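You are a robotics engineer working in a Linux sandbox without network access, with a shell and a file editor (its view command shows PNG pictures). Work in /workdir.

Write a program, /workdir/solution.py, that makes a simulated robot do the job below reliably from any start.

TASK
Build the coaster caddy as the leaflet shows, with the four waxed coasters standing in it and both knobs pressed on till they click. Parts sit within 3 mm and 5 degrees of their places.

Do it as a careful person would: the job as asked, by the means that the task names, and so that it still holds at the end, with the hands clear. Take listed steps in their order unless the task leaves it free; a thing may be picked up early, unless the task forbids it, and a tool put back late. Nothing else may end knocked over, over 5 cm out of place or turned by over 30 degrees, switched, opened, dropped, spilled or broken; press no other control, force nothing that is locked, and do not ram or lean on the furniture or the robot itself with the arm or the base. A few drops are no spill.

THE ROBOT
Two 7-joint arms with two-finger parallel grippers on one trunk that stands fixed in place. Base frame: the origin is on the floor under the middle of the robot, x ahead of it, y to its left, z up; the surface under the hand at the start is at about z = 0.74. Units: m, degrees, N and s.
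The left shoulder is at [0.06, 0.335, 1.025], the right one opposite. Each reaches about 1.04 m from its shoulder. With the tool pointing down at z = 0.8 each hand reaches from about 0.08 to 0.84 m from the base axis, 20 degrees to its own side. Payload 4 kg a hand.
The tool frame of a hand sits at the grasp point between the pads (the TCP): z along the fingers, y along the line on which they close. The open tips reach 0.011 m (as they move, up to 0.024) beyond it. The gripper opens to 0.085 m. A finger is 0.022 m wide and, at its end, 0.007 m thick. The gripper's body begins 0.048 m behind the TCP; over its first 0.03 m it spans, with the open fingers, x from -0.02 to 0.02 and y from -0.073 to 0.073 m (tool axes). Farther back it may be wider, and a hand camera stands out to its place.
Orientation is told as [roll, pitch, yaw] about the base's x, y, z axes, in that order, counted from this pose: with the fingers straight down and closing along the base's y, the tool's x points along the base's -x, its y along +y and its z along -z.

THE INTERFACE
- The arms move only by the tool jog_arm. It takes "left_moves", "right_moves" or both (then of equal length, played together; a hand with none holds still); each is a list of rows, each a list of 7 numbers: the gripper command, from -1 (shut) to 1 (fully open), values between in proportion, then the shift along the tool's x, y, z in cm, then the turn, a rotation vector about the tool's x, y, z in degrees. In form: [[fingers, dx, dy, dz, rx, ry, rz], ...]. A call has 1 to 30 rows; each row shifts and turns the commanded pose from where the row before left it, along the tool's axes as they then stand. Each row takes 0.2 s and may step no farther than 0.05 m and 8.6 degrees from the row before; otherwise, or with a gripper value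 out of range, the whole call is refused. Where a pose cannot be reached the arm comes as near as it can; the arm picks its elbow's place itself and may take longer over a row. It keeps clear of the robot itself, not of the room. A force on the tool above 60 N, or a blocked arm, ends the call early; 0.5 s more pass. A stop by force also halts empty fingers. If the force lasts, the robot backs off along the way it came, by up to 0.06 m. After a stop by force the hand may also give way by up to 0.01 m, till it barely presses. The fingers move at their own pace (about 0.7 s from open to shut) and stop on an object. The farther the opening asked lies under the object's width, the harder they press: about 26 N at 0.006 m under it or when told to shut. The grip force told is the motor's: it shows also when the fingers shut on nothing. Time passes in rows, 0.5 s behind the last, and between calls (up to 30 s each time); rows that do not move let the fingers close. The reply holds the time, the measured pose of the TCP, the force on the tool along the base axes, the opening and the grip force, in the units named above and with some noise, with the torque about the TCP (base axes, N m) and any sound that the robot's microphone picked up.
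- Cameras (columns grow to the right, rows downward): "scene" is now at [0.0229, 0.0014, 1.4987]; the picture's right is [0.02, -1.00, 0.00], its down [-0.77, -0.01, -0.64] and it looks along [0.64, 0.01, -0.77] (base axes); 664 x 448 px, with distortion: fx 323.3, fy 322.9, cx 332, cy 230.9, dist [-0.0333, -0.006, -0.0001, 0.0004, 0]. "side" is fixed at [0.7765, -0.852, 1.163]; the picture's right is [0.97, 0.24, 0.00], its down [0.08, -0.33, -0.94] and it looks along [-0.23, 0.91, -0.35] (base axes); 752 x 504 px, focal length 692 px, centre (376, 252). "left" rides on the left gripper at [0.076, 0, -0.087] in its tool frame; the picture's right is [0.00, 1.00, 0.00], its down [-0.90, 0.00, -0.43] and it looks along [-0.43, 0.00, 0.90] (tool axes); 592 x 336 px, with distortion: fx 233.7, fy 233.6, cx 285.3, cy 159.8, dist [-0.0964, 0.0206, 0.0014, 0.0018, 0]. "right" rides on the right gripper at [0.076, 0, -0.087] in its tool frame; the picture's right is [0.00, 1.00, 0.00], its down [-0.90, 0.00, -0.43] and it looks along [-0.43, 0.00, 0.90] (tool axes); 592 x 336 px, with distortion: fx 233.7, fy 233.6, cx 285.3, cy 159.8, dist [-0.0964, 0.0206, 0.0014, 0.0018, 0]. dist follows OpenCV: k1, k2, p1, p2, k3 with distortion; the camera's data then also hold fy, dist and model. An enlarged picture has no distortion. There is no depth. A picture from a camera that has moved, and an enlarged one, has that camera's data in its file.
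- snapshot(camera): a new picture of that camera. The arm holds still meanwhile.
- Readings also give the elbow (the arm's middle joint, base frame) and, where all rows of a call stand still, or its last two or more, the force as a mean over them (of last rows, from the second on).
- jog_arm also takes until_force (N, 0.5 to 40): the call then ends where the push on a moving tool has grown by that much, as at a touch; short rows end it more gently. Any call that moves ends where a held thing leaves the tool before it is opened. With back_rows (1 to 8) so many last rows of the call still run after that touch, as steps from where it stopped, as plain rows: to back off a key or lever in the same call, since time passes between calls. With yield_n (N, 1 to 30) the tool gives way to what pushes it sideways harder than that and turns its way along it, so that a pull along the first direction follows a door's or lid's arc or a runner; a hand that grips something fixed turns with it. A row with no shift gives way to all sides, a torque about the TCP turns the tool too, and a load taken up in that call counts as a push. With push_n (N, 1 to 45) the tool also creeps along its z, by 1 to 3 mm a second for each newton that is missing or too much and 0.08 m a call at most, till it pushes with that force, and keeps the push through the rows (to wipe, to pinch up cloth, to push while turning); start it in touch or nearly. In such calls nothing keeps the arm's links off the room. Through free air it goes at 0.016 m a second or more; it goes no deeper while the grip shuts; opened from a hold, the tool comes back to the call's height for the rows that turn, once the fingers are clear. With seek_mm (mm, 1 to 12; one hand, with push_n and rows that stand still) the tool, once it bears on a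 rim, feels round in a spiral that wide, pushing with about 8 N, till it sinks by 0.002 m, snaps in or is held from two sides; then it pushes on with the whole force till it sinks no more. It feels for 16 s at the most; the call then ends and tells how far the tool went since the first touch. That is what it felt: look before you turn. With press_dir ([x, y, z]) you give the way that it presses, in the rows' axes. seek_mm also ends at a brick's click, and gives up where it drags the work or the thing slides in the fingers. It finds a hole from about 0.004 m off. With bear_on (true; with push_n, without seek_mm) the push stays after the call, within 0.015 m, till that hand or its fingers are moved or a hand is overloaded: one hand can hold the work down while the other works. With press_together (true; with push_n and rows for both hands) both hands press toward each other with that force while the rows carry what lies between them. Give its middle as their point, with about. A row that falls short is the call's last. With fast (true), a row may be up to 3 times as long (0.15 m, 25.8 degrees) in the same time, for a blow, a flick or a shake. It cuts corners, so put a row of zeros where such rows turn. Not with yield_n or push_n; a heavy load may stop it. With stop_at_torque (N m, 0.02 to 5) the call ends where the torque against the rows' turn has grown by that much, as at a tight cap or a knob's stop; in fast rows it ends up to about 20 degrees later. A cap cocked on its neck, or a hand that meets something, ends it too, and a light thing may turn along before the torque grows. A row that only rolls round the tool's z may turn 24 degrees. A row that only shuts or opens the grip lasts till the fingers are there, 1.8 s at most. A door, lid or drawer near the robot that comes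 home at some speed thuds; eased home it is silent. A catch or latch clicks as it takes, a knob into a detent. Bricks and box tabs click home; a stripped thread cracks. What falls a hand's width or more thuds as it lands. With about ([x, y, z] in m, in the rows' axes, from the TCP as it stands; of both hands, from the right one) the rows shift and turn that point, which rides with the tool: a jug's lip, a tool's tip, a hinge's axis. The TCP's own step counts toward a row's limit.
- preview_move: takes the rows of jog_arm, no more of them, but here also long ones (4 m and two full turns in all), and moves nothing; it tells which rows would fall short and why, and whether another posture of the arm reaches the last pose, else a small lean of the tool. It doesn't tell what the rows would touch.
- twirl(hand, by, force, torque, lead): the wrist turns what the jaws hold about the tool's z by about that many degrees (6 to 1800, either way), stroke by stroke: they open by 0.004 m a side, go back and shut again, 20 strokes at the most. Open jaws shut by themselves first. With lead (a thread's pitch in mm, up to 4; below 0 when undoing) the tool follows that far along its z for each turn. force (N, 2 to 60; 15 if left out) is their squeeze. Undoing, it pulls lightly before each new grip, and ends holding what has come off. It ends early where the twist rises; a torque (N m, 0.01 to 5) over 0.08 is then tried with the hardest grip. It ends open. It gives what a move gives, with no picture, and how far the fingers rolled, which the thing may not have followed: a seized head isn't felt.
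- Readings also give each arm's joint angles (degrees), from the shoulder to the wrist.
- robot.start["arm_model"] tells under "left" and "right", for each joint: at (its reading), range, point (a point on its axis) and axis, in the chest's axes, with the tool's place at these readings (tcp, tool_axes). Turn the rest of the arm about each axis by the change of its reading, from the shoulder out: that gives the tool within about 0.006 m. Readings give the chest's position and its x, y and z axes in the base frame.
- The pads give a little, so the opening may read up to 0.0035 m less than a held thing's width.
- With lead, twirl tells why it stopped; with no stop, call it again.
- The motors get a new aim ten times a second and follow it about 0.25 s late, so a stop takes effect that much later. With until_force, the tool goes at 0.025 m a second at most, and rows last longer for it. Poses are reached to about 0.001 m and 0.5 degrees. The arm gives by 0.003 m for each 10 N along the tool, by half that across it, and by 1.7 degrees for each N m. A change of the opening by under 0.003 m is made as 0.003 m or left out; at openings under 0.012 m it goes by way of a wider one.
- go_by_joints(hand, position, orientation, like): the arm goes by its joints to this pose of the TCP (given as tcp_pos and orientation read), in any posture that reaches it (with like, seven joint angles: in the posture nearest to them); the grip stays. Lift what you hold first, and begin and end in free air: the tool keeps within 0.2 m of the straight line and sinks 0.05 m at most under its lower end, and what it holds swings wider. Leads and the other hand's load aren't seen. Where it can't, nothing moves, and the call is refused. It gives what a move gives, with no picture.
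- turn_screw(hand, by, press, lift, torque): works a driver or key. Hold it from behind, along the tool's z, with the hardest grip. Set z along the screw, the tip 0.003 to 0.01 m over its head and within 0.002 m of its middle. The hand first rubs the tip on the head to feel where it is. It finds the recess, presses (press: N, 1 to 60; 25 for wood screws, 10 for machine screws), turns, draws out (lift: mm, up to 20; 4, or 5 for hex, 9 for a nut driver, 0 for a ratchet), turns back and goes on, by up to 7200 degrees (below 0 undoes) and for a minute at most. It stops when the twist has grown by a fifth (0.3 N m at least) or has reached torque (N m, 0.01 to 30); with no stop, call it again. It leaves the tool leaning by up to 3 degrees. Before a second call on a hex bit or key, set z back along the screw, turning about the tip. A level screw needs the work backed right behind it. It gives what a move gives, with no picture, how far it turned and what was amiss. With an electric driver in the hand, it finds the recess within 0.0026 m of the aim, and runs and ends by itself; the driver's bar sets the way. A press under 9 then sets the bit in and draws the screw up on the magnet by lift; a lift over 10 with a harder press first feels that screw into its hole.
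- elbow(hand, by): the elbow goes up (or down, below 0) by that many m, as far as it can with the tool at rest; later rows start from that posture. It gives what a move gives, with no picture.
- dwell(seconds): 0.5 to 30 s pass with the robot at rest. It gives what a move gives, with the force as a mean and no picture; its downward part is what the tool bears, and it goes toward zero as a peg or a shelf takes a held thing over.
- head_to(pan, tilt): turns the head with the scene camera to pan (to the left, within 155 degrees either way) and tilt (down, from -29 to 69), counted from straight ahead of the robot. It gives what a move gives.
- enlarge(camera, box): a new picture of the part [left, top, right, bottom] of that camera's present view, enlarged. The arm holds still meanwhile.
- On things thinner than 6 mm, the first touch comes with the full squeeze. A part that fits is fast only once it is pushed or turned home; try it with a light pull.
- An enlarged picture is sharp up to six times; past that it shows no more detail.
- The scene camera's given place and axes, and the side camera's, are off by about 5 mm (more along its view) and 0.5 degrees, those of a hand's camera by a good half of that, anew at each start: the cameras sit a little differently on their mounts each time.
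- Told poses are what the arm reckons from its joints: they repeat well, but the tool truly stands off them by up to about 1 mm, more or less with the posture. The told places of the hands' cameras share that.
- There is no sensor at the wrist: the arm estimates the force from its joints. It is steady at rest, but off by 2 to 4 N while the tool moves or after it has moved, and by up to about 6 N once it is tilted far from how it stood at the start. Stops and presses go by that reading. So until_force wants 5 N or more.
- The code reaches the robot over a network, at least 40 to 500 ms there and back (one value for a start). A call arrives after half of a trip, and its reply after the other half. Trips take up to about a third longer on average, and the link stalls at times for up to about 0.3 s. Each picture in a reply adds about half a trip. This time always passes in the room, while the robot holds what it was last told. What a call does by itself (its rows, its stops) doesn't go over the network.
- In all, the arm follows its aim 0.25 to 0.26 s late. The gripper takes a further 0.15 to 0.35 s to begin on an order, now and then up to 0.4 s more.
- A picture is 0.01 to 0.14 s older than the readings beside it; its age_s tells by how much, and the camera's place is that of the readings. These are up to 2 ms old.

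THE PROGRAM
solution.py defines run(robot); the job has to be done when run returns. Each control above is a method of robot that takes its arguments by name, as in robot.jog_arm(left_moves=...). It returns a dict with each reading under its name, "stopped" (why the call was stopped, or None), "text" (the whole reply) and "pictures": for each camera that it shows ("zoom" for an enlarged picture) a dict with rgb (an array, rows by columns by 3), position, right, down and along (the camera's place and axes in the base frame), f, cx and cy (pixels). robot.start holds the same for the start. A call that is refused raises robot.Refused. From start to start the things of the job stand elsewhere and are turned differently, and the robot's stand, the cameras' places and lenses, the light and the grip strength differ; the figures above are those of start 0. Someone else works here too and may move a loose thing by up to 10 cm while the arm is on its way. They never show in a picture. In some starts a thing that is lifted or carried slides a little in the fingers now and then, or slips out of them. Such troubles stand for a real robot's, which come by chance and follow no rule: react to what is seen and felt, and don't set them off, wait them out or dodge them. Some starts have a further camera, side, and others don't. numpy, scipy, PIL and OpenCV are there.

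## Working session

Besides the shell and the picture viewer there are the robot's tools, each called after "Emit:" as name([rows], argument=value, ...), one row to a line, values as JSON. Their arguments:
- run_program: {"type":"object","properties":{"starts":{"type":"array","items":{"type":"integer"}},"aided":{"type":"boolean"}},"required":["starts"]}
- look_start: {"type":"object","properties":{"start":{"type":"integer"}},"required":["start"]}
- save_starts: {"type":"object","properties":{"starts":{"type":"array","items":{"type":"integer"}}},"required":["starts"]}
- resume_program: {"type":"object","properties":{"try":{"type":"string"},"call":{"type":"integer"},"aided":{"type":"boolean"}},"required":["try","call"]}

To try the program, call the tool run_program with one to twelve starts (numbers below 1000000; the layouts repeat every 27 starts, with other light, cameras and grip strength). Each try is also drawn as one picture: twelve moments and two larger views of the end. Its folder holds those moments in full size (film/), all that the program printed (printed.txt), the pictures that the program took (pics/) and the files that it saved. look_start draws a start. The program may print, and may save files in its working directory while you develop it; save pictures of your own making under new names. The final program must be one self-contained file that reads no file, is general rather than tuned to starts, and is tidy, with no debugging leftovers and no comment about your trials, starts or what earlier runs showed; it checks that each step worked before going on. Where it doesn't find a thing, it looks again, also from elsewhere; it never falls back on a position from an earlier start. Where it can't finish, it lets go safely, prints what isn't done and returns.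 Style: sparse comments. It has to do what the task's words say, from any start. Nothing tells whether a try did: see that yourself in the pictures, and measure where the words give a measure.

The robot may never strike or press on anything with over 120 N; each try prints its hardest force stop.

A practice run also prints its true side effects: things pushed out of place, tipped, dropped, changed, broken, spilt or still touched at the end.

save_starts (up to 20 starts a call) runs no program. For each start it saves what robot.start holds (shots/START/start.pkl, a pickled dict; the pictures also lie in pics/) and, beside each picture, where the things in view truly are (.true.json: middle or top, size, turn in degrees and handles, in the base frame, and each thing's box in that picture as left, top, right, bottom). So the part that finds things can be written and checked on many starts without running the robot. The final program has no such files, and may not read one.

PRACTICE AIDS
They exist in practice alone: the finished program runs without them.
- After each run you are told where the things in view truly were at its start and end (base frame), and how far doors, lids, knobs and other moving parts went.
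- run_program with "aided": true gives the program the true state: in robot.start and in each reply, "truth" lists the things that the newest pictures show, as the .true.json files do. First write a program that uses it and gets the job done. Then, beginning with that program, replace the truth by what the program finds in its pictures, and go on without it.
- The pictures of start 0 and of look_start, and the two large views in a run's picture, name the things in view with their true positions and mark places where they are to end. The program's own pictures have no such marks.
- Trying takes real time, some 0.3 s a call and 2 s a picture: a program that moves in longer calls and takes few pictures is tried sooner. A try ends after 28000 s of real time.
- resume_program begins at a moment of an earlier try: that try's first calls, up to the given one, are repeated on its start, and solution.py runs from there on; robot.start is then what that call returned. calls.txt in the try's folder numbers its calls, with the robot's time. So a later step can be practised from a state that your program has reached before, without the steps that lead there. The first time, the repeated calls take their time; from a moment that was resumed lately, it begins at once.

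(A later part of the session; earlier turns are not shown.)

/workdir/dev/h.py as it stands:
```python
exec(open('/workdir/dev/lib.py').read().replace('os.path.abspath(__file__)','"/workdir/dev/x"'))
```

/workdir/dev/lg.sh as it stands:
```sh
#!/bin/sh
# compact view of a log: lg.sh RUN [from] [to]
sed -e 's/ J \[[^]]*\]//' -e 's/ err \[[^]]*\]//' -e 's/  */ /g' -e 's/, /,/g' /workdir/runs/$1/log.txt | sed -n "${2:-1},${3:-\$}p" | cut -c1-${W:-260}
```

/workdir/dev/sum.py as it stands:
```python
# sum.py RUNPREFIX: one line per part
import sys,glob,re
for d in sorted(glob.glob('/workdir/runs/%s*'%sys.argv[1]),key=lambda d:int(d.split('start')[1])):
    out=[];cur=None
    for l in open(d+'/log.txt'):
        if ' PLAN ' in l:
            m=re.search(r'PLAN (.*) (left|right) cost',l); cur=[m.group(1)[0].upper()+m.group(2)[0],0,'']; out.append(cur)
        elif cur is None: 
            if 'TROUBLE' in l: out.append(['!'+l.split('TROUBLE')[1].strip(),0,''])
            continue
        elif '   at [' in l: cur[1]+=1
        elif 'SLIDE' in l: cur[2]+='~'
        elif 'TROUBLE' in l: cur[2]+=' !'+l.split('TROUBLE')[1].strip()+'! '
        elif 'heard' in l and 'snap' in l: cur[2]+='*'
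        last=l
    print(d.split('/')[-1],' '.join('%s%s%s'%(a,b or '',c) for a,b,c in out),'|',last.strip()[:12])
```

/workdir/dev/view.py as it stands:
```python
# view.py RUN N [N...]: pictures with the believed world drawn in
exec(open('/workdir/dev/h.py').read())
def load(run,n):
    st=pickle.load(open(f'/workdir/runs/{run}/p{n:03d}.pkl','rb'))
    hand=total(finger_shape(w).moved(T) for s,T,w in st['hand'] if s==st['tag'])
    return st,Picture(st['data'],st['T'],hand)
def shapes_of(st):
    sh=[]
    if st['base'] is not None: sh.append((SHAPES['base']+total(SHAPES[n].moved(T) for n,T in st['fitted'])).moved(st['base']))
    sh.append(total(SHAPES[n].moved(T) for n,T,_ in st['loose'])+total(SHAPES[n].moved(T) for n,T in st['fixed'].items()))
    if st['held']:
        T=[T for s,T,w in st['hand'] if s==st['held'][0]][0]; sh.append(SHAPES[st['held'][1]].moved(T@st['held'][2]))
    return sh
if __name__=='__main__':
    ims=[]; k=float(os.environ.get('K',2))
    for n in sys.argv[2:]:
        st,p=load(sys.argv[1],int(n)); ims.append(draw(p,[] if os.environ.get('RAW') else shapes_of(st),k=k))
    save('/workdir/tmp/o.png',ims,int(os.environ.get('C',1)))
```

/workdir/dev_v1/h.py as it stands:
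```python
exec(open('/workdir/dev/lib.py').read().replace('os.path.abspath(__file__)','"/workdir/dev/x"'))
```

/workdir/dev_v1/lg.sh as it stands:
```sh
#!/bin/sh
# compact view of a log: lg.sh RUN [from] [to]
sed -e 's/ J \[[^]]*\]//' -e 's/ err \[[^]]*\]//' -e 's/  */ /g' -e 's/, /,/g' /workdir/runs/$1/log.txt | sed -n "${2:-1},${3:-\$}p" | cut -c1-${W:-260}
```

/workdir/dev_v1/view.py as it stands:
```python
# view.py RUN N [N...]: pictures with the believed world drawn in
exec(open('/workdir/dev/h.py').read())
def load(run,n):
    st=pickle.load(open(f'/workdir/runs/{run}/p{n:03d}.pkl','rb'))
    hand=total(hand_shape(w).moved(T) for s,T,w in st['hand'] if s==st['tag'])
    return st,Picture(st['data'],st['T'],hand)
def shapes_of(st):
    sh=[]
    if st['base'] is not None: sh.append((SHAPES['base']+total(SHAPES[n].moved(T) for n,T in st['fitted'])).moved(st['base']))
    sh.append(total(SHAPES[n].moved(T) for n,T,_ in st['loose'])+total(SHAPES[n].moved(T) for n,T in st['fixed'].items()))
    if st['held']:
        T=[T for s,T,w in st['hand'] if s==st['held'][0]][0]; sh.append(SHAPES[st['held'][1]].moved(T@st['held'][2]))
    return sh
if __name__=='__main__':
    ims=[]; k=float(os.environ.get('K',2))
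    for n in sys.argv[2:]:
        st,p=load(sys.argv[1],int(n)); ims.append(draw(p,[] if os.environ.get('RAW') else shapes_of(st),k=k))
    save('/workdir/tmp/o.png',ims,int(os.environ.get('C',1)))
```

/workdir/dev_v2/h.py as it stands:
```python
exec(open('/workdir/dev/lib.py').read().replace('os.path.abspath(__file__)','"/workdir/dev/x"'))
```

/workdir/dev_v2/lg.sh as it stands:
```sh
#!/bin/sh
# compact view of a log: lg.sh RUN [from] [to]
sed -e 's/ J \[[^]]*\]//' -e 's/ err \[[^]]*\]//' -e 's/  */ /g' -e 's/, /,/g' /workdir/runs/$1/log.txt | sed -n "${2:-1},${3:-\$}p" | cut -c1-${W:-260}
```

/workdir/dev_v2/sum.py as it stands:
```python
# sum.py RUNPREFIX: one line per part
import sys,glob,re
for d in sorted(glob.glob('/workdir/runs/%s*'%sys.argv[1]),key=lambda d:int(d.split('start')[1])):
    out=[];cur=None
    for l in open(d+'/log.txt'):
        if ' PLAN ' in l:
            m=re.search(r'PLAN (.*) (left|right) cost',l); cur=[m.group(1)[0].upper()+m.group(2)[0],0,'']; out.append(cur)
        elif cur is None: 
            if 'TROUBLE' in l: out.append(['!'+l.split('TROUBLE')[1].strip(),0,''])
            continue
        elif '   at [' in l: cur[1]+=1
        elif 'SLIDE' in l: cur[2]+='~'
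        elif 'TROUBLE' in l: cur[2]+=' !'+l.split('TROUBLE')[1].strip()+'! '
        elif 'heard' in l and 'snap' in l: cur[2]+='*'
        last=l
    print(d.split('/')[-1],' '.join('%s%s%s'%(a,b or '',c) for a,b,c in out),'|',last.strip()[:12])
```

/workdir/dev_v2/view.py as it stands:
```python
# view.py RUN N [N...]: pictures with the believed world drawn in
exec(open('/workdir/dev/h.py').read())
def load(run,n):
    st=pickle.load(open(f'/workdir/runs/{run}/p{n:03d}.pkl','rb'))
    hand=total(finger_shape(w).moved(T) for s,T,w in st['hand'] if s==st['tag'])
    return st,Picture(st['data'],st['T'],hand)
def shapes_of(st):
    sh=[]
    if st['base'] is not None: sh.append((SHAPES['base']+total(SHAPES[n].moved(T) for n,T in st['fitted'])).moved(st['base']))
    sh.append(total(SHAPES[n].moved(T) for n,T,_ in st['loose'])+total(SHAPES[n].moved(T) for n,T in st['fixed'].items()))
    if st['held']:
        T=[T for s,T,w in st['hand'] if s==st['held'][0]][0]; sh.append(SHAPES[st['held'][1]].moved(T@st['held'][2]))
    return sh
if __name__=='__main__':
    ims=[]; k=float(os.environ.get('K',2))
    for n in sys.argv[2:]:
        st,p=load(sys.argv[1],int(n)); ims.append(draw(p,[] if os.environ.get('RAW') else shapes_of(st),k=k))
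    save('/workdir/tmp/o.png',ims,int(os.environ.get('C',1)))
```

```bash
cd /workdir && python3 dev/sum.py 023; W=230 dev/lg.sh 023_start57 1 140; cat tmp/plan_all.txt
```

```text
023_start55 !the end piece couldn't be taken Er2~ Er2 !the rail couldn't be taken!  Rr6 Rr16 !the coaster couldn't be taken!  Cr5 Cr5 Cr6 Cr6 !the handle bar couldn't be taken!  Hr2 !the knob couldn't be taken!  Kr10~* Kr5~* | 539 end
023_start57 !the end piece couldn't be taken Er2 !the end piece doesn't sit right!  !the end piece wasn't found!  Er123 !the end piece didn't go home!  !the end piece wasn't found!  Er~ !the caddy isn't where it was!  !the base wasn't found!  El !the base wasn't found!  !the base wasn't found!  El !the base wasn't found!  !the base wasn't found!  El !the base wasn't found!  | 697 end
023_start58 !the end piece couldn't be taken Er3 Er2~ !the rail couldn't be taken!  Rr5 Rr8 !the coaster couldn't be taken!  Cr8~~ Cr5 Cr6 Cl4 !the handle bar couldn't be taken!  Hl2~ !the knob couldn't be taken!  Kl2* Kr13~* | 533 end
023_start60 !the end piece couldn't be taken Er2 Er2 !the rail couldn't be taken!  Rr9 Rr14~ !the coaster couldn't be taken!  Cl8 Cl4 Cl4 Cl4 !the handle bar couldn't be taken!  Hr2 !the knob couldn't be taken!  Kr2* Kr17~* | 554 end
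 0 calibrate left 1.0 [ 2.76 -2.64 4.24 0.09 0.11 0.02]
 0 calibrate right 1.0 [-3.96 -2.09 2.67 0.07 -0.04 0.1 ]
 3 #1 t5 l 20 [0.1296,0.7496,1.0797] [0.2,0.0,130.0] F [-1.6,-2.1,1.3] w 0.0852 
 6 #2 t11 r 23 [0.1304,-0.7497,1.0787] [-0.2,0.1,-130.1] F [-0.5,-0.2,-0.4] w 0.0852 
 8 #4 snapshot scene
 9 #5 enlarge scene
 21 TROUBLE the end piece couldn't be taken
 21 STATE at call 5
 25 #6 preview every row is in reach
 25 PLAN end piece right cost 0.67 part (530.1 -163.9 760.0 | [0. 0. 0.4]) grip (0.0 0.0 123.0 | [0. 0. 0.]) rock 0 seat (66.0 0.0 0.0 | [ 0. 0. -90.]) 0
 27 #7 t20 r 1 [0.1304,-0.7497,1.0787] [-0.2,0.2,-130.1] F [-0.5,-0.1,-0.3] w 0.0852 
 29 #8 t26 r 21 [0.5299,-0.1646,0.9686] [-0.1,-0.1,0.5] F [-1.3,1.9,-1.1] w 0.0852 
 31 #10 snapshot right
 32 fit check_holders sup 0.64 m 0.51 n 194 chg [ 0.95 -1.75 0.3 -0.02 -0.03 -0.19] (533.4 228.8 760.3 | [-0. -0. -0.2])
 32 fit check_holders sup 0.85 m 0.64 n 365 chg [-0.12 0.28 0.26 0.18 0.2 -0.25] (534.2 -203.6 760.3 | [ 0.2 0.2 -0.2])
 32 fit check_base sup 0.85 m 0.65 n 522 chg [ 0.68 -0.11 -0.25 0.13 -0.21 -0.21] (525.7 -39.5 759.8 | [ 0.1 -0.2 -0.2])
 32 fit check_part sup 0.92 m 0.71 n 104 chg [ 0.34 -0.59 0.62 0. 0.01 -0.32] (534.5 -172.2 760.6 | [ 0. 0. -0.3])
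 32 fit check_part sup 0.92 m 0.63 n 24 chg [ 0.18 -1.09 -0.36 -0.03 0.01 0. ] (429.8 -275.7 739.6 | [-0. 0. -0.])
 33 #11 t30 r 4 [0.5343,-0.1721,0.968] [0.2,-0.1,-0.2] F [0.7,1.2,-0.1] w 0.0276 
 35 #12 t34 r 18 {'until_force': 10} [0.5341,-0.1715,0.883] [0.2,-0.1,-0.3] F [0.3,-0.1,0.3] w 0.0276 
 37 #13 t36 r 2 [0.5342,-0.1716,0.8833] [0.2,-0.1,-0.3] F [0.3,-0.1,0.7] w 0.012 
 41 #14 t40 r 20 [0.5911,-0.0267,0.9147] [0.1,-0.3,-79.0] F [-1.5,0.1,-1.2] w 0.012 
 43 #15 t41 r 1 {'until_force': 9} [0.591,-0.0266,0.9134] [0.1,-0.2,-78.9] F [-1.1,1.6,-0.9] w 0.012 
 45 #17 snapshot right
 45 held [ 0. -0.4 0. -0.19 -0. 0.09]
 45 fit check_base sup 0.89 m 0.66 n 443 chg [ 0.43 0.29 0.23 -0.07 0.11 0.16] (526.2 -39.2 760.2 | [-0.1 0.1 0.2])
 45 HELD true-believed [ 1. -0. -1.1] tilt 0
 47 #18 t45 r 8 {'until_force': 7} [0.5913,-0.0258,0.8997] [0.1,-0.2,-78.9] F [0.0,0.3,-1.8] w 0.012 
 47 at [-0.06 0.34] h 16.4
 50 #19 t49 r 18 {'until_force': 7} [0.5914,-0.0257,0.8842] [0.0,0.0,-78.9] F [-0.2,1.8,1.0] w 0.012 STOP stopped in row 17 (right hand): F
 50 at [-0.57 0.24] h 0.9
 52 #20 t51 r 2 [0.5914,-0.0257,0.8842] [0.0,0.0,-78.9] F [0.0,2.2,0.5] w 0.024 
 53 #21 t53 r 9 [0.5905,-0.0259,0.9543] [0.0,0.0,-78.8] F [0.3,1.3,0.0] w 0.024 
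 54 #22 t55 r 2 [0.5907,-0.026,0.9542] [0.0,0.0,-78.9] F [0.3,1.1,0.2] w 0.05 
 56 #24 snapshot right
 56 fit check_base sup 0.87 m 0.65 n 550 chg [-0.15 0.61 0.49 0.03 0.1 -0.08] (526.0 -38.6 760.5 | [ 0. 0.1 -0.1])
 56 fit sits_right sup 0.90 m 0.65 n 104 chg [ 0.5 0. 3.95 -0.02 -0.69 0.03] (590.9 -26.5 763.9 | [ -0. -0.7 -78.9])
 56 true caddy base [ -0.3 -1.3 -10. ] yaw 179.9 tilt 0
 56 true caddy end piece [66. -1.1 71. ] yaw 179.9 tilt 0
 56 TROUBLE the end piece doesn't sit right
 57 #25 preview every row is in reach
 57 #26 t58 r 1 [0.5907,-0.026,0.9541] [0.0,0.0,-78.9] F [0.3,1.1,0.2] w 0.05 
 59 #27 t61 r 12 [0.5497,-0.0253,0.8921] [-0.1,-22.0,0.2] F [-0.6,-1.7,-0.7] w 0.0852 
 61 #29 snapshot right
 62 #30 preview every row is in reach
 62 #31 t63 r 1 [0.5498,-0.0254,0.8921] [-0.1,-22.0,-0.1] F [-0.6,-1.6,-0.7] w 0.0852 
 66 #32 t69 r 27 [0.5964,-0.0528,0.8926] [-14.3,-3.0,-180.0] F [-0.4,0.8,-1.0] w 0.0852 
 68 #33 t72 r 9 [0.6118,-0.0613,0.8915] [-0.2,-22.1,120.0] F [-0.5,0.2,0.0] w 0.0852 
 70 #35 snapshot right
 70 #36 preview every row is in reach
 71 #37 t74 r 1 [0.6118,-0.0614,0.8915] [-0.2,-22.1,120.0] F [-0.7,0.1,0.3] w 0.0852 
 74 #38 t78 r 18 [0.5913,-0.0249,0.9009] [0.1,-0.1,-120.0] F [-2.3,-0.2,0.1] w 0.0852 
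 76 #40 snapshot right
 76 fit check_base sup 0.82 m 0.51 n 327 chg [-0.01 -1.05 -0.42 -0. 0.02 0.11] (526.0 -39.7 759.6 | [-0. 0. 0.1])
 76 fit check_base sup 0.63 m 0.49 n 523 chg [ 0.67 0.8 -0.5 0.04 -0.07 -0.21] (526.7 -38.9 759.5 | [ 0. -0.1 -0.2])
 76 fit check_base sup 0.56 m 0.46 n 459 chg [-0.48 -0.25 -0.18 0.09 0. 0.22] (526.2 -39.1 759.8 | [0.1 0. 0.2])
 81 locate score 0.30 match 0.43 n 196 (405.1 116.9 896.3 | [-90.7 -12.8 -76.4])
 81 LOCATED end piece False loose [] fitted 0
 81 truth [([0.591,-0.027,0.831],-169.0,0),([0.535,-0.237,0.83],-90.0,0)]
 84 #41 t86 r 2 [0.5915,-0.0254,0.9261] [0.1,0.0,-120.1] F [-2.3,-0.1,-0.7] w 0.0852 
 88 #42 t92 r 26 [0.1302,-0.7514,1.0793] [-0.2,0.3,-129.9] F [1.3,-0.1,-1.8] w 0.0852 
 90 #44 snapshot scene
 91 #45 enlarge scene
 92 #46 preview every row is in reach
 92 #47 t94 r 1 [0.131,-0.7515,1.0791] [0.0,-0.1,-129.9] F [0.1,0.7,-1.8] w 0.0852 
 96 #48 t100 r 27 [0.5347,-0.4745,0.953] [-4.8,-19.6,44.4] F [-1.8,-1.0,0.9] w 0.0852 
 97 #49 t101 r 2 [0.5648,-0.4526,0.9441] [-0.1,-22.0,29.8] F [-2.4,-0.5,0.3] w 0.0852 
 99 #51 snapshot right
 99 #52 preview every row is in reach
 101 #53 t106 r 10 [0.5649,-0.4528,1.144] [-0.2,-22.0,30.0] F [0.4,0.0,-0.3] w 0.0852 
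 106 #54 t112 r 27 [0.5828,-0.383,1.1446] [15.2,6.6,-146.7] F [-0.7,-1.1,-0.2] w 0.0852 
 108 #55 t116 r 13 [0.5913,-0.3505,1.1444] [0.0,-22.0,-59.7] F [-1.7,1.3,-1.8] w 0.0852 
 110 #57 snapshot right
 110 #58 preview every row is in reach
 111 #59 t119 r 2 [0.5918,-0.3508,1.1702] [0.0,-22.0,-59.8] F [0.9,-1.3,-1.2] w 0.0852 
 115 #60 t125 r 27 [0.5915,-0.4479,1.1702] [-14.3,-2.7,120.2] F [0.2,-1.1,-1.6] w 0.0852 
 116 #61 t127 r 9 [0.5919,-0.4796,1.1703] [0.3,-22.0,59.9] F [-1.2,1.0,-1.1] w 0.0852 
 119 #63 snapshot right
 119 fit check_base sup 0.76 m 0.56 n 310 chg [ 0.95 0.03 -0.81 0.01 -0.05 -0.25] (527.1 -39.1 759.2 | [ 0. -0. -0.2])
 119 fit check_base sup 0.79 m 0.60 n 492 chg [ 0.21 -1.82 -0.38 -0.18 -0.04 0.28] (527.4 -40.9 759.6 | [-0.2 -0. 0.3])
 122 locate score 0.13 match 0.32 n 120 (490.9 -549.1 912.5 | [-134. -0.3 178.5])
 122 LOCATED end piece False loose [] fitted 0
 122 truth [([0.591,-0.027,0.831],-169.0,0),([0.535,-0.237,0.83],-90.0,0)]
 124 #64 preview every row is in reach
 124 #65 t133 r 1 [0.5919,-0.4797,1.1703] [0.2,-22.0,60.0] F [-1.0,1.2,-1.4] w 0.0852 
 126 #66 t135 r 10 [0.4467,-0.4027,0.862] [0.1,-22.0,60.0] F [-0.3,0.5,-0.2] w 0.0852 
 128 #68 snapshot right
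 128 #69 preview every row is in reach
 129 #70 t138 r 2 [0.4465,-0.4024,0.8878] [0.0,-21.9,60.1] F [-1.1,0.5,-1.4] w 0.0852 
 132 #71 t144 r 27 [0.4652,-0.3351,0.8876] [9.0,-14.0,-118.3] F [-0.4,0.6,-0.3] w 0.0852 
 133 #72 t146 r 4 [0.468,-0.3245,0.8865] [-0.1,-22.2,-90.0] F [-1.5,-1.2,-0.1] w 0.0852 
 135 #74 snapshot right
 135 #75 preview every row is in reach
 136 #76 t148 r 1 [0.4679,-0.3247,0.8952] [0.0,-22.1,-90.2] F [-2.0,0.8,-0.8] w 0.0852 
 138 #77 t153 r 18 [0.468,-0.3663,0.8948] [-0.1,0.0,149.8] F [-0.2,-0.1,-1.9] w 0.0852 
 141 #79 snapshot right
 141 fit check_base sup 0.62 m 0.40 n 309 chg [ 0.38 -0.55 -0.28 0.02 0.11 1.15] (527.7 -41.5 759.7 | [0. 0.1 1.1])
 141 fit check_base sup 0.76 m 0.59 n 207 chg [-1.53 1.64 0.14 0.09 -0.12 -0.87] (526.2 -39.8 760.1 | [ 0.1 -0.1 -0.9])
 142 locate score 0.09 match 0.26 n 177 (529.4 -200.5 927.2 | [ 164.3 -10.9 -107.2])
 142 LOCATED end piece False loose [] fitted 0
 142 truth [([0.591,-0.027,0.831],-169.0,0),([0.535,-0.237,0.83],-90.0,0)]
 144 #80 preview every row is in reach
 144 #81 t157 r 4 [0.4679,-0.3659,0.967] [-0.1,0.1,150.0] F [-0.4,0.1,-0.8] w 0.0852 
 148 #82 t164 r 27 [0.4821,-0.0807,0.967] [8.9,-16.8,-28.1] F [-0.3,-0.2,-0.4] w 0.0852 
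 149 #83 t165 r 4 [0.485,-0.0393,0.9661] [-0.1,-21.9,0.2] F [-0.5,1.6,-2.1] w 0.0852 
 151 #85 snapshot right
 151 #86 preview every row is in reach
 152 #87 t167 r 1 [0.4849,-0.0389,0.967] [0.1,-21.9,0.0] F [-0.8,1.1,-2.2] w 0.0852 
 155 #88 t174 r 27 [0.5526,-0.0577,0.901] [-8.9,-14.0,178.1] F [-0.2,1.9,-1.2] w 0.0852 
 157 #89 t175 r 4 [0.5622,-0.0589,0.8938] [-0.1,-22.0,150.1] F [-0.5,3.3,1.4] w 0.0852 
 159 #91 snapshot right
 159 #92 preview every row is in reach
 160 #93 t177 r 1 [0.5624,-0.0593,0.8937] [-0.2,-22.0,150.1] F [-0.6,2.8,1.6] w 0.0852 
 163 #94 t182 r 18 [0.526,0.0023,0.8914] [-0.2,-21.9,-89.8] F [-1.3,-0.3,-0.4] w 0.0852 
 165 #96 snapshot right
 165 fit check_base sup 0.83 m 0.52 n 442 chg [-0.41 -0.01 -0.72 -0.02 0.02 -0.36] (525.8 -39.8 759.3 | [-0. 0. -0.4])
 165 fit check_base sup 0.60 m 0.48 n 507 chg [ 2.6 1.11 -0.19 -0.02 0.02 -0.99] (528.4 -38.8 759.8 | [-0. 0. -1.])
 165 fit check_base sup 0.77 m 0.54 n 491 chg [ 0.06 0.12 -0.65 0.12 0.05 0.5 ] (528.5 -38.6 759.4 | [0.1 0. 0.5])
 171 locate score 0.22 match 0.35 n 209 (478.4 113.1 901.8 | [-91.3 15.9 73.4])
 171 LOCATED end piece False loose [] fitted 0
 171 truth [([0.594,-0.027,0.831],-169.0,0),([0.535,-0.237,0.83],-90.0,0)]
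 171 TROUBLE the end piece wasn't found
 171 STATE at call 96
 175 #97 preview every row is in reach
 175 PLAN end piece right cost 0.44 part (534.3 -235.6 760.0 | [0. 0. 0.1]) grip (0.0 0.0 123.0 | [ 0. 0. 180.]) rock 0 seat (66.0 0.0 0.0 | [ 0. 0. 90.]) 0
 176 #98 t192 r 4 [0.5257,0.0015,0.9665] [-0.2,-21.8,-90.0] F [-1.7,1.9,1.0] w 0.0852 
 179 #99 t195 r 14 [0.5337,-0.2354,0.9669] [0.0,0.0,-179.7] F [-3.1,0.2,0.5] w 0.0852 
 181 #101 snapshot right
 181 fit check_base sup 0.82 m 0.58 n 492 chg [ 0.94 0.54 -0.27 0.03 0.15 -0.2 ] (529.4 -38.1 759.7 | [ 0. 0.1 -0.2])
 181 fit check_part sup 0.92 m 0.71 n 105 chg [ 1.09 -0.34 0.45 0.03 0.08 -0.03] (535.4 -236.0 760.5 | [ 0. 0.1 -0. ])
 181 fit check_part sup 0.81 m 0.59 n 139 chg [-0.26 -0.07 -0.2 -0.05 0.1 0.92] (435.6 168.4 739.8 | [-0.1 0.1 0.9])
 181 fit check_part sup 0.42 m 0.39 n 26 chg [-0.1 0.06 -0.13 -0.01 0.01 0. ] (429.7 -275.7 739.9 | [-0. 0. 0.])
 181 fit check_part sup 0.50 m 0.43 n 26 chg [ 0.36 0. -0.16 0. 0.01 0. ] (432.2 -273.7 739.8 | [ 0. 0. -0.])
 181 fit check_part sup 0.46 m 0.33 n 26 chg [-0.16 -0.92 -0.16 -0.01 0.02 0. ] (358.3 72.8 739.8 | [-0. 0. -0.])
 182 #102 t198 r 4 [0.5353,-0.2354,0.9674] [0.0,0.0,-179.9] F [-2.8,2.0,0.2] w 0.028 
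 185 #103 t202 r 17 {'until_force': 10} [0.5357,-0.2365,0.884] [0.1,0.0,-180.0] F [-1.4,0.0,0.7] w 0.028 
 186 #104 t204 r 2 [0.5357,-0.2364,0.8843] [0.0,0.0,-179.9] F [-1.5,0.0,0.9] w 0.012 
 192 #105 t210 r 26 [0.5941,-0.0261,0.9163] [0.1,-0.1,-79.6] F [-1.9,-0.6,-4.2] w 0.012 
 193 #106 t211 r 1 {'until_force': 9} [0.5943,-0.0258,0.915] [0.1,0.0,-79.6] F [-1.0,-0.6,-3.5] w 0.012 
 194 #108 snapshot right
0 Er1.8[-32 11/12 h51 n30/30 c0] Er1.8[-32 12/12 h51 n23/23 c0] Rr0.6[0 12/12 h83 n14/15 c0] Rl1.7[-12 12/12 h191 n40/40 c0] Cl2.4[20 9/3 h76 n38/39 c0] Cl4.5[20 9/0 h76 n28/40 c0] Cl5.9[30 9/0 h119 n42/42 c0] Cr5.9[-20 12/0 h76 n40/52 c0] Hl1.9[-24 12/12 h192 n31/31 c0] Kl2.1[0 12/4 h198 n26/26 c0] Kr3.4[24 12/2 h198 n37/37 c0] 23s
1 Er0.5[0 10/12 h51 n27/27 c0] Er0.5[0 12/12 h51 n21/21 c0] Rr0.8[0 12/12 h83 n34/35 c0] Rl2.3[0r9 10/12 h191 n43/43 c0] Cl2.4[20 9/3 h76 n43/44 c0] Cl4.3[20 9/0 h76 n43/44 c0] Cl4.5[20 10/0 h76 n49/50 c0] Cr4.6[20 12/0 h119 n43/44 c0] Hl0.8[0 12/12 h192 n24/24 c0] Kr1.8[0 12/4 h197 n25/25 c0] Kr2.6[0 6/4 h197 n73/73 c0] 44s
2 Er1.9[-32 11/12 h53 n32/32 c0] Er1.9[-32 12/12 h53 n25/25 c0] Rr0.6[0 12/12 h83 n22/23 c0] Rl1.5[-12 12/12 h191 n29/29 c0] Cl2.4[20 9/3 h76 n38/39 c0] Cl4.3[20 9/0 h76 n39/40 c0] Cl4.3[20 9/0 h76 n31/43 c0] Cl5.1[30 12/0 h119 n46/47 c0] Hl1.6[-12 12/12 h192 n27/27 c0] Kr4.5[-36 12/2 h198 n27/27 c0] **knob** 24s
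3 Er0.7[0 10/12 h51 n20/20 c0] Er0.7[0 12/12 h51 n26/26 c0] Rl0.7[0 11/12 h83 n31/32 c0] Rl2.4[0r9 9/12 h83 n48/54 c0] Cr2.5[20 10/3 h76 n22/23 c0] Cr4.5[20 9/0 h76 n26/27 c0] Cl4.8[20 10/0 h76 n61/62 c0] Cl4.8[20 12/0 h76 n50/62 c0] Hl1.4[12 10/12 h192 n42/42 c0] Kr1.9[0 12/4 h197 n33/33 c0] Kr2.1[0 12/4 h197 n36/36 c0] 47s
4 Er0.5[0 10/12 h51 n26/26 c0] Er0.5[0 12/12 h51 n20/20 c0] Rl0.6[0 12/12 h83 n27/28 c0] Rr2.0[0r9 12/12 h83 n83/84 c0] Cl2.4[20 9/3 h76 n39/40 c0] Cl4.3[20 9/0 h76 n41/42 c0] Cl4.3[20 10/0 h76 n48/49 c0] Cl4.4[20 12/0 h76 n45/57 c0] Hr0.8[0 12/12 h192 n25/25 c0] Kr1.8[0 12/4 h198 n27/27 c0] Kl1.9[0 12/4 h198 n32/32 c0] 40s
5 Er0.6[0 10/12 h51 n28/28 c0] Er0.5[0 12/12 h51 n21/21 c0] Rl0.6[0 12/12 h83 n35/36 c0] Rr1.1[0 12/12 h191 n41/41 c0] Cl2.4[20 10/3 h76 n39/40 c0] Cl4.3[20 9/0 h76 n40/41 c0] Cl4.3[20 9/0 h76 n47/48 c0] Cl4.6[10 12/-1 h76 n43/55 c0] Hr1.0[12 11/12 h192 n26/26 c0] Kr1.8[0 10/4 h198 n29/29 c0] Kl2.1[0 12/4 h198 n30/30 c0] 30s
6 Er0.8[0 10/12 h53 n26/26 c0] Er0.7[0 12/12 h51 n33/33 c0] Rl0.7[0 12/12 h83 n30/31 c0] Rr1.6[12 7/12 h83 n30/31 c0] Cl2.5[20 10/3 h76 n22/24 c0] Cl4.4[20 9/0 h76 n31/32 c0] Cl4.5[20 10/0 h76 n32/33 c0] Cl4.5[20 12/0 h76 n20/32 c0] Hr0.7[0 12/12 h192 n35/35 c0] Kr1.9[0 12/4 h197 n26/26 c0] Kr2.6[12 10/3 h197 n40/40 c0] 49s
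7 Er0.6[0 10/12 h51 n31/31 c0] Er0.6[0 12/12 h51 n24/24 c0] Rl0.6[0 12/12 h83 n22/23 c0] Rl1.3[0 11/12 h191 n36/36 c0] Cl2.4[20 9/3 h76 n38/39 c0] Cl4.3[20 9/0 h76 n40/41 c0] Cl4.3[20 10/0 h76 n43/44 c0] Cl4.4[20 12/0 h76 n39/51 c0] Hl0.9[0 12/12 h192 n25/25 c0] Kr2.1[0 12/4 h198 n22/22 c0] Kr2.7[12 11/3 h198 n45/45 c0] 39s
8 Er0.6[0 10/12 h51 n28/28 c0] Er0.5[0 12/12 h51 n21/21 c0] Rl0.7[0 12/12 h83 n32/33 c0] Rl1.3[0 11/12 h117 n33/34 c0] Cl2.4[20 10/3 h76 n28/30 c0] Cl4.4[20 9/0 h76 n36/37 c0] Cl4.4[20 9/0 h82 n26/43 c0] Cl5.0[20 12/0 h119 n39/40 c0] Hr1.7[36 12/12 h192 n33/33 c0] Kr2.0[0 8/4 h198 n42/42 c0] Kr2.6[12 12/3 h198 n27/27 c0] 45s
9 Er0.7[0 10/12 h51 n24/24 c0] Er0.7[0 12/12 h51 n30/30 c0] Rl0.7[0 12/12 h83 n30/31 c0] Rr1.9[0r9 12/12 h83 n58/59 c0] Cr2.5[20 9/3 h76 n19/20 c0] Cr4.4[20 9/0 h76 n25/26 c0] Cr4.4[20 10/0 h78 n26/27 c0] Cr4.6[20 12/0 h76 n19/31 c0] Hr1.3[0 12/12 h192 n35/35 c0] Kr1.8[0 12/4 h198 n38/38 c0] Kr2.0[0 12/4 h198 n38/38 c0] 35s
10 Er0.5[0 10/12 h51 n28/28 c0] Er0.5[0 12/12 h51 n21/21 c0] Rl0.6[0 12/12 h83 n34/35 c0] Rr1.1[0 12/12 h191 n44/44 c0] Cl2.4[20 10/3 h76 n43/44 c0] Cl4.3[20 9/0 h76 n44/45 c0] Cl4.4[20 10/0 h76 n49/50 c0] Cl4.4[20 12/0 h76 n43/55 c0] Hl0.9[0 10/12 h192 n23/23 c0] Kr1.9[0 12/4 h198 n29/29 c0] Kr1.9[0 12/4 h198 n32/32 c0] 46s
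11 Er0.7[0 10/12 h53 n34/34 c0] Er0.5[0 12/12 h53 n27/27 c0] Rl0.6[0 12/12 h83 n17/18 c0] Rl1.7[0r9 12/12 h191 n38/38 c0] Cl2.4[20 10/3 h192 n34/34 c0] Cl4.3[20 9/0 h76 n34/35 c0] Cl4.4[20 10/0 h76 n44/45 c0] Cl4.4[20 12/0 h119 n36/37 c0] Hr0.8[0 12/12 h192 n26/26 c0] Kr1.9[0 12/4 h198 n33/33 c0] Kl2.2[0 11/4 h198 n42/42 c0] 40s
12 Er0.5[0 10/12 h51 n30/30 c0] Er0.5[0 12/12 h51 n24/24 c0] Rr0.8[0 12/12 h83 n28/29 c0] Rl1.8[0r9 12/12 h191 n37/37 c0] Cl2.4[20 9/3 h76 n41/42 c0] Cl4.3[20 9/0 h76 n41/42 c0] Cl4.5[10 10/0 h76 n45/46 c0] Cl4.6[10 12/-1 h76 n41/53 c0] Hl0.8[0 12/12 h192 n23/23 c0] Kr1.8[0 12/4 h198 n29/29 c0] Kl2.1[0 12/4 h198 n34/34 c0] 51s
13 Er0.5[0 10/12 h51 n27/27 c0] Er0.5[0 12/12 h51 n20/20 c0] Rr0.7[0 12/12 h83 n30/31 c0] Rr2.8[0r18 12/12 h191 n38/38 c0] Cl2.3[20 9/3 h76 n35/36 c0] Cl4.3[20 9/0 h76 n39/40 c0] Cl4.5[10 10/0 h76 n46/47 c0] Cl4.6[10 12/-1 h76 n42/54 c0] Hr0.7[0 12/12 h192 n23/23 c0] Kl2.0[0 12/4 h198 n28/28 c0] Kr2.6[12 12/3 h198 n26/26 c0] 61s
14 Er0.9[12 10/12 h51 n30/30 c0] Er0.6[0 12/12 h51 n23/23 c0] Rr0.7[0 12/12 h83 n27/28 c0] Rr3.0[0r18 12/12 h83 n75/77 c0] Cl2.4[20 9/3 h76 n37/38 c0] Cl4.3[20 9/0 h76 n37/38 c0] Cl4.3[20 10/0 h76 n44/45 c0] Cl4.3[20 12/0 h76 n40/52 c0] Hr1.4[0 9/12 h192 n23/23 c0] Kr1.8[0 12/4 h198 n27/27 c0] Kr2.7[12 12/3 h198 n58/58 c0] 35s
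15 Er0.7[0 10/12 h51 n22/22 c0] Er0.6[0 12/12 h51 n29/29 c0] Rr0.8[0 12/12 h83 n37/38 c0] Rr2.0[0r9 11/12 h191 n45/45 c0] Cr2.4[20 9/3 h76 n20/21 c0] Cr4.3[20 9/0 h76 n24/25 c0] Cr4.4[20 9/0 h76 n32/33 c0] Cr4.4[20 12/0 h76 n22/34 c0] Hl2.1[-12 12/12 h192 n57/57 c0] Kr1.8[0 12/4 h197 n35/35 c0] Kr2.7[12 12/3 h197 n35/35 c0] 42s
16 Er0.6[0 10/12 h51 n24/24 c0] Er0.5[0 12/12 h51 n17/17 c0] Rr0.7[0 9/12 h83 n16/17 c0] Rr2.0[0r9 9/12 h191 n45/45 c0] Cl2.4[20 10/3 h76 n41/42 c0] Cl4.3[20 9/0 h76 n43/44 c0] Cl4.3[20 9/0 h76 n50/51 c0] Cl4.3[20 12/0 h76 n46/58 c0] Hr2.7[36 6/12 h192 n28/28 c0] Kr3.2[0 12/4 h197 n31/31 c0] Kr3.1[12 12/3 h197 n30/30 c0] 39s
17 Er1.6[-22 11/12 h51 n31/31 c0] Er1.6[-22 12/12 h51 n24/24 c0] Rr0.6[0 10/12 h83 n14/15 c0] Rl0.9[0 12/12 h191 n36/36 c0] Cl2.3[20 9/3 h76 n37/38 c0] Cl4.2[20 10/0 h76 n38/39 c0] Cl4.4[10 9/0 h76 n44/45 c0] Cl5.5[10 12/-1 h76 n40/52 c0] Hl2.2[-24 12/12 h192 n43/43 c0] Kr2.8[12 12/3 h197 n31/31 c0] Kr4.0[36 10/2 h197 n59/59 c0] 20s
18 Er0.5[0 10/12 h51 n27/27 c0] Er0.5[0 12/12 h51 n20/20 c0] Rr0.8[0 12/12 h83 n31/32 c0] Rr1.4[0 12/12 h191 n36/36 c0] Cl2.3[20 9/3 h76 n35/36 c0] Cl4.3[20 9/0 h76 n40/41 c0] Cl4.5[10 10/0 h76 n48/49 c0] Cl4.6[10 12/-1 h76 n44/56 c0] Hr0.8[0 12/12 h192 n24/24 c0] Kr1.8[0 12/4 h198 n23/23 c0] Kl2.5[0 12/4 h198 n38/38 c0] 39s
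19 Er2.0[-22 11/12 h51 n23/23 c0] **shift end piece** El1.6[-12 12/12 h117 n30/30 c0] Rl0.9[0 12/12 h83 n30/31 c0] Rr3.5[-12r18 11/12 h83 n52/53 c0] Cl3.0[20 9/3 h76 n19/20 c0] Cl5.0[20 9/0 h76 n23/24 c0] Cl5.2[20 9/0 h76 n31/32 c0] Cl5.3[20 12/0 h76 n21/33 c0] Hl2.0[12 12/12 h192 n34/34 c0] Kr2.1[0 12/4 h198 n28/28 c0] Kr3.6[24 12/2 h198 n38/38 c0] 27s
```

View /workdir/runs/023_start57/film.png

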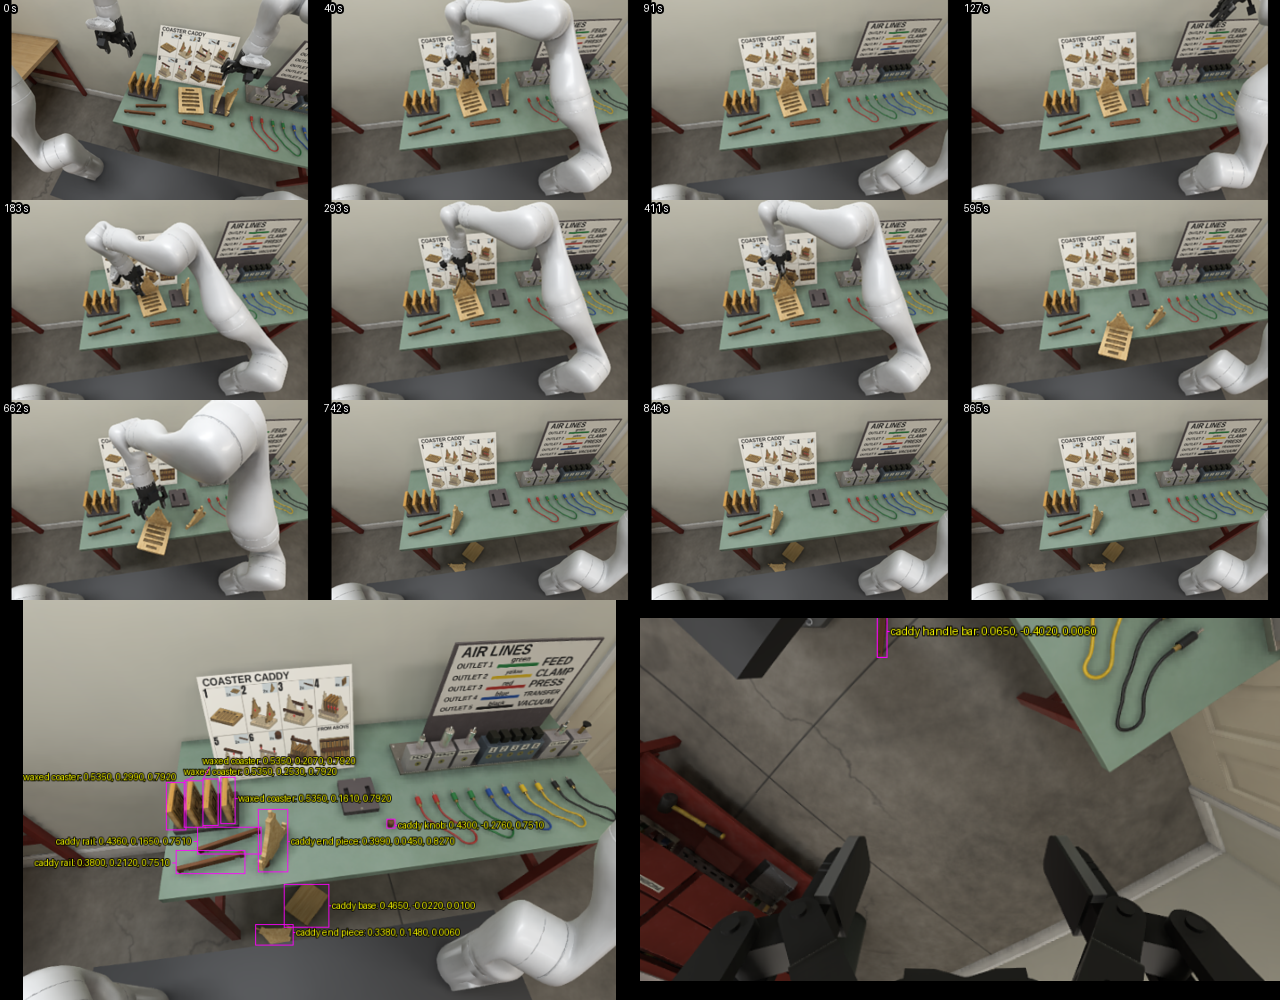

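```bash
cd /workdir && cat tmp/plan_all.txt | tail -7; K=1.5 C=2 python3 dev/view.py 023_start57 24 29 35 40; grep -n "sits_right" runs/023_*/log.txt | sed -e 's/  */ /g' | cut -c1-150
```

```text
14 Er0.9[12 10/12 h51 n30/30 c0] Er0.6[0 12/12 h51 n23/23 c0] Rr0.7[0 12/12 h83 n27/28 c0] Rr3.0[0r18 12/12 h83 n75/77 c0] Cl2.4[20 9/3 h76 n37/38 c0] Cl4.3[20 9/0 h76 n37/38 c0] Cl4.3[20 10/0 h76 n44/45 c0] Cl4.3[20 12/0 h76 n40/52 c0] Hr1.4[0 9/12 h192 n23/23 c0] Kr1.8[0 12/4 h198 n27/27 c0] Kr2.7[12 12/3 h198 n58/58 c0] 35s
15 Er0.7[0 10/12 h51 n22/22 c0] Er0.6[0 12/12 h51 n29/29 c0] Rr0.8[0 12/12 h83 n37/38 c0] Rr2.0[0r9 11/12 h191 n45/45 c0] Cr2.4[20 9/3 h76 n20/21 c0] Cr4.3[20 9/0 h76 n24/25 c0] Cr4.4[20 9/0 h76 n32/33 c0] Cr4.4[20 12/0 h76 n22/34 c0] Hl2.1[-12 12/12 h192 n57/57 c0] Kr1.8[0 12/4 h197 n35/35 c0] Kr2.7[12 12/3 h197 n35/35 c0] 42s
16 Er0.6[0 10/12 h51 n24/24 c0] Er0.5[0 12/12 h51 n17/17 c0] Rr0.7[0 9/12 h83 n16/17 c0] Rr2.0[0r9 9/12 h191 n45/45 c0] Cl2.4[20 10/3 h76 n41/42 c0] Cl4.3[20 9/0 h76 n43/44 c0] Cl4.3[20 9/0 h76 n50/51 c0] Cl4.3[20 12/0 h76 n46/58 c0] Hr2.7[36 6/12 h192 n28/28 c0] Kr3.2[0 12/4 h197 n31/31 c0] Kr3.1[12 12/3 h197 n30/30 c0] 39s
17 Er1.6[-22 11/12 h51 n31/31 c0] Er1.6[-22 12/12 h51 n24/24 c0] Rr0.6[0 10/12 h83 n14/15 c0] Rl0.9[0 12/12 h191 n36/36 c0] Cl2.3[20 9/3 h76 n37/38 c0] Cl4.2[20 10/0 h76 n38/39 c0] Cl4.4[10 9/0 h76 n44/45 c0] Cl5.5[10 12/-1 h76 n40/52 c0] Hl2.2[-24 12/12 h192 n43/43 c0] Kr2.8[12 12/3 h197 n31/31 c0] Kr4.0[36 10/2 h197 n59/59 c0] 20s
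18 Er0.5[0 10/12 h51 n27/27 c0] Er0.5[0 12/12 h51 n20/20 c0] Rr0.8[0 12/12 h83 n31/32 c0] Rr1.4[0 12/12 h191 n36/36 c0] Cl2.3[20 9/3 h76 n35/36 c0] Cl4.3[20 9/0 h76 n40/41 c0] Cl4.5[10 10/0 h76 n48/49 c0] Cl4.6[10 12/-1 h76 n44/56 c0] Hr0.8[0 12/12 h192 n24/24 c0] Kr1.8[0 12/4 h198 n23/23 c0] Kl2.5[0 12/4 h198 n38/38 c0] 39s
19 Er2.0[-22 11/12 h51 n23/23 c0] **shift end piece** El1.6[-12 12/12 h117 n30/30 c0] Rl0.9[0 12/12 h83 n30/31 c0] Rr3.5[-12r18 11/12 h83 n52/53 c0] Cl3.0[20 9/3 h76 n19/20 c0] Cl5.0[20 9/0 h76 n23/24 c0] Cl5.2[20 9/0 h76 n31/32 c0] Cl5.3[20 12/0 h76 n21/33 c0] Hl2.0[12 12/12 h192 n34/34 c0] Kr2.1[0 12/4 h198 n28/28 c0] Kr3.6[24 12/2 h198 n38/38 c0] 27s
20 Er0.6[0 10/12 h51 n31/31 c0] Er0.6[0 12/12 h51 n25/25 c0] Rl0.6[0 12/12 h83 n20/21 c0] Rl1.6[0 8/12 h191 n44/44 c0] Cl2.4[20 9/3 h76 n39/40 c0] Cl4.3[20 9/0 h76 n40/41 c0] Cl4.3[20 10/0 h76 n43/44 c0] Cl4.4[20 12/0 h76 n40/52 c0] Hr1.0[0 8/12 h192 n27/27 c0] Kr1.8[0 12/4 h198 n30/30 c0] Kl2.7[0 12/4 h198 n41/41 c0] 40s
runs/023_start55/log.txt:38: 60 fit sits_right sup 0.84 m 0.64 n 100 chg [ 0.22 -0.1 0.67 0.15 -0.41 0.01] (468.7 -12.1 760.7 | [ 0.2 -0.4 7.3])
runs/023_start55/log.txt:69: 94 fit sits_right sup 0.92 m 0.73 n 100 chg [ 0.48 -0.08 -1.24 -0.08 -0.22 0.02] (486.0 -145.0 758.8 | [-0.1 -0.2 7.4])
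runs/023_start55/log.txt:114: 144 fit sits_right sup 0.95 m 0.82 n 88 chg [-1.15 -0.54 -1.6 0.1 -0.27 -0.24] (422.7 -87.5 774.4 | [ 0.1 -0.3 97.3])
runs/023_start55/log.txt:178: 213 fit sits_right sup 0.97 m 0.79 n 88 chg [-1.09 0.14 -0.91 -0.02 -0.7 -0.08] (531.8 -72.8 775.1 | [-0. -0.7 97.4])
runs/023_start55/log.txt:218: 247 fit sits_right sup 0.88 m 0.67 n 95 chg [-0.16 0.17 -1.4 0. 0.18 0.06] (470.8 -39.2 744.6 | [0. 0.2 7.8])
runs/023_start55/log.txt:258: 277 fit sits_right sup 0.95 m 0.75 n 97 chg [-0.2 0.28 -0.39 0.18 -0.25 0.07] (473.6 -64.5 745.6 | [ 0.2 -0.3 7.6])
runs/023_start55/log.txt:301: 322 fit sits_right sup 0.93 m 0.70 n 97 chg [-0.28 0.47 0.07 0.22 -0.15 0.13] (475.0 -89.7 746.1 | [ 0.2 -0.2 7.3])
runs/023_start55/log.txt:345: 362 fit sits_right sup 0.76 m 0.58 n 96 chg [-0.2 0.37 -0.73 0.05 0.02 -0.09] (477.4 -115.4 745.3 | [0. 0. 6.8])
runs/023_start55/log.txt:383: 398 fit sits_right sup 0.96 m 0.79 n 96 chg [ 0.11 -0.02 -1.49 0.06 -0.33 0.05] (472.5 -78.0 890.5 | [ 0.1 -0.3 97.2])
runs/023_start57/log.txt:37: 56 fit sits_right sup 0.90 m 0.65 n 104 chg [ 0.5 0. 3.95 -0.02 -0.69 0.03] (590.9 -26.5 763.9 | [ -0. -0.7 -78.9])
runs/023_start58/log.txt:39: 60 fit sits_right sup 0.70 m 0.59 n 104 chg [ 0.49 -0.15 1.3 0.23 -0.3 0.12] (528.6 -20.8 761.3 | [ 0.2 -0.3 0.6])
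runs/023_start58/log.txt:68: 90 fit sits_right sup 0.81 m 0.59 n 105 chg [ 0.5 0.06 1.47 0.12 -0.58 0.09] (529.3 -154.1 761.5 | [ 0.1 -0.6 0.7])
runs/023_start58/log.txt:110: 136 fit sits_right sup 0.87 m 0.76 n 85 chg [-0.21 -0.41 -1.85 0.08 -0.35 0.14] (474.7 -88.6 774.1 | [ 0.1 -0.4 90.7])
runs/023_start58/log.txt:158: 191 fit sits_right sup 1.00 m 0.79 n 88 chg [ 0.08 0.22 -2.02 -0.04 -0.05 -0. ] (585.4 -87.2 774.0 | [-0. -0. 90.9])
runs/023_start58/log.txt:208: 230 fit sits_right sup 0.91 m 0.69 n 77 chg [ 0.1 0.02 -1.12 0.12 0.11 -0.17] (530.2 -47.3 744.9 | [0.1 0.1 1.1])
runs/023_start58/log.txt:249: 259 fit sits_right sup 0.88 m 0.68 n 77 chg [ 0.05 0.12 0.2 0.2 -0.1 -0.21] (528.3 -72.4 746.2 | [ 0.2 -0.1 1.2])
runs/023_start58/log.txt:293: 291 fit sits_right sup 0.90 m 0.78 n 77 chg [-0.16 0.3 0.01 -0. 0.04 0.12] (528.8 -97.5 746.0 | [-0. 0. 1.4])
runs/023_start58/log.txt:341: 342 fit sits_right sup 0.96 m 0.77 n 96 chg [-0.22 0.13 -0.41 0.03 0.03 0.28] (527.6 -123.3 745.6 | [0. 0. 1.5])
runs/023_start58/log.txt:380: 372 fit sits_right sup 0.90 m 0.79 n 94 chg [ 0.03 0.14 -1.01 -0.06 0.15 0.24] (526.0 -85.5 891.0 | [-0.1 0.2 91.3])
runs/023_start60/log.txt:37: 61 fit sits_right sup 0.85 m 0.56 n 104 chg [ 0.37 0.46 0.36 -0.22 0.28 -0.21] (441.4 32.3 760.4 | [ -0.2 0.3 -93.5])
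runs/023_start60/log.txt:72: 96 fit sits_right sup 0.84 m 0.57 n 104 chg [-0.13 -0. 2.72 -0.09 0.38 0.02] (574.4 25.1 762.7 | [-0.1 0.4 86.8])
runs/023_start60/log.txt:120: 152 fit sits_right sup 0.94 m 0.78 n 85 chg [-0.14 0.2 -2.67 -0.04 -0.01 0.18] (510.2 82.8 773.3 | [ -0. -0. 176.6])
runs/023_start60/log.txt:192: 214 fit sits_right sup 0.93 m 0.77 n 87 chg [-0.39 -0.15 -2.85 0.04 -0.11 -0.13] (504.3 -27.4 773.1 | [ 0. -0.1 176.7])
runs/023_start60/log.txt:239: 254 fit sits_right sup 0.82 m 0.67 n 97 chg [-0.1 -0.05 0.05 0.07 0.15 -0.21] (467.2 27.8 746.0 | [ 0.1 0.1 87. ])
runs/023_start60/log.txt:276: 282 fit sits_right sup 0.94 m 0.79 n 77 chg [ 0.19 0.08 0.2 -0.13 -0.06 0.16] (492.8 27.7 746.2 | [-0.1 -0.1 87.1])
runs/023_start60/log.txt:315: 323 fit sits_right sup 0.90 m 0.80 n 78 chg [ 0.14 -0. 0.69 -0.17 -0.03 -0.2 ] (519.3 28.3 746.7 | [-0.2 -0. 87. ])
runs/023_start60/log.txt:359: 361 fit sits_right sup 0.86 m 0.73 n 77 chg [ 0.09 0.23 0.47 -0.14 -0.02 -0.15] (544.9 29.1 746.5 | [-0.1 -0. 87.5])
runs/023_start60/log.txt:398: 401 fit sits_right sup 0.86 m 0.65 n 90 chg [-0.41 -0.01 -0.81 -0.1 0.18 -0. ] (505.4 30.0 891.2 | [ -0.1 0.2 177.5])
```

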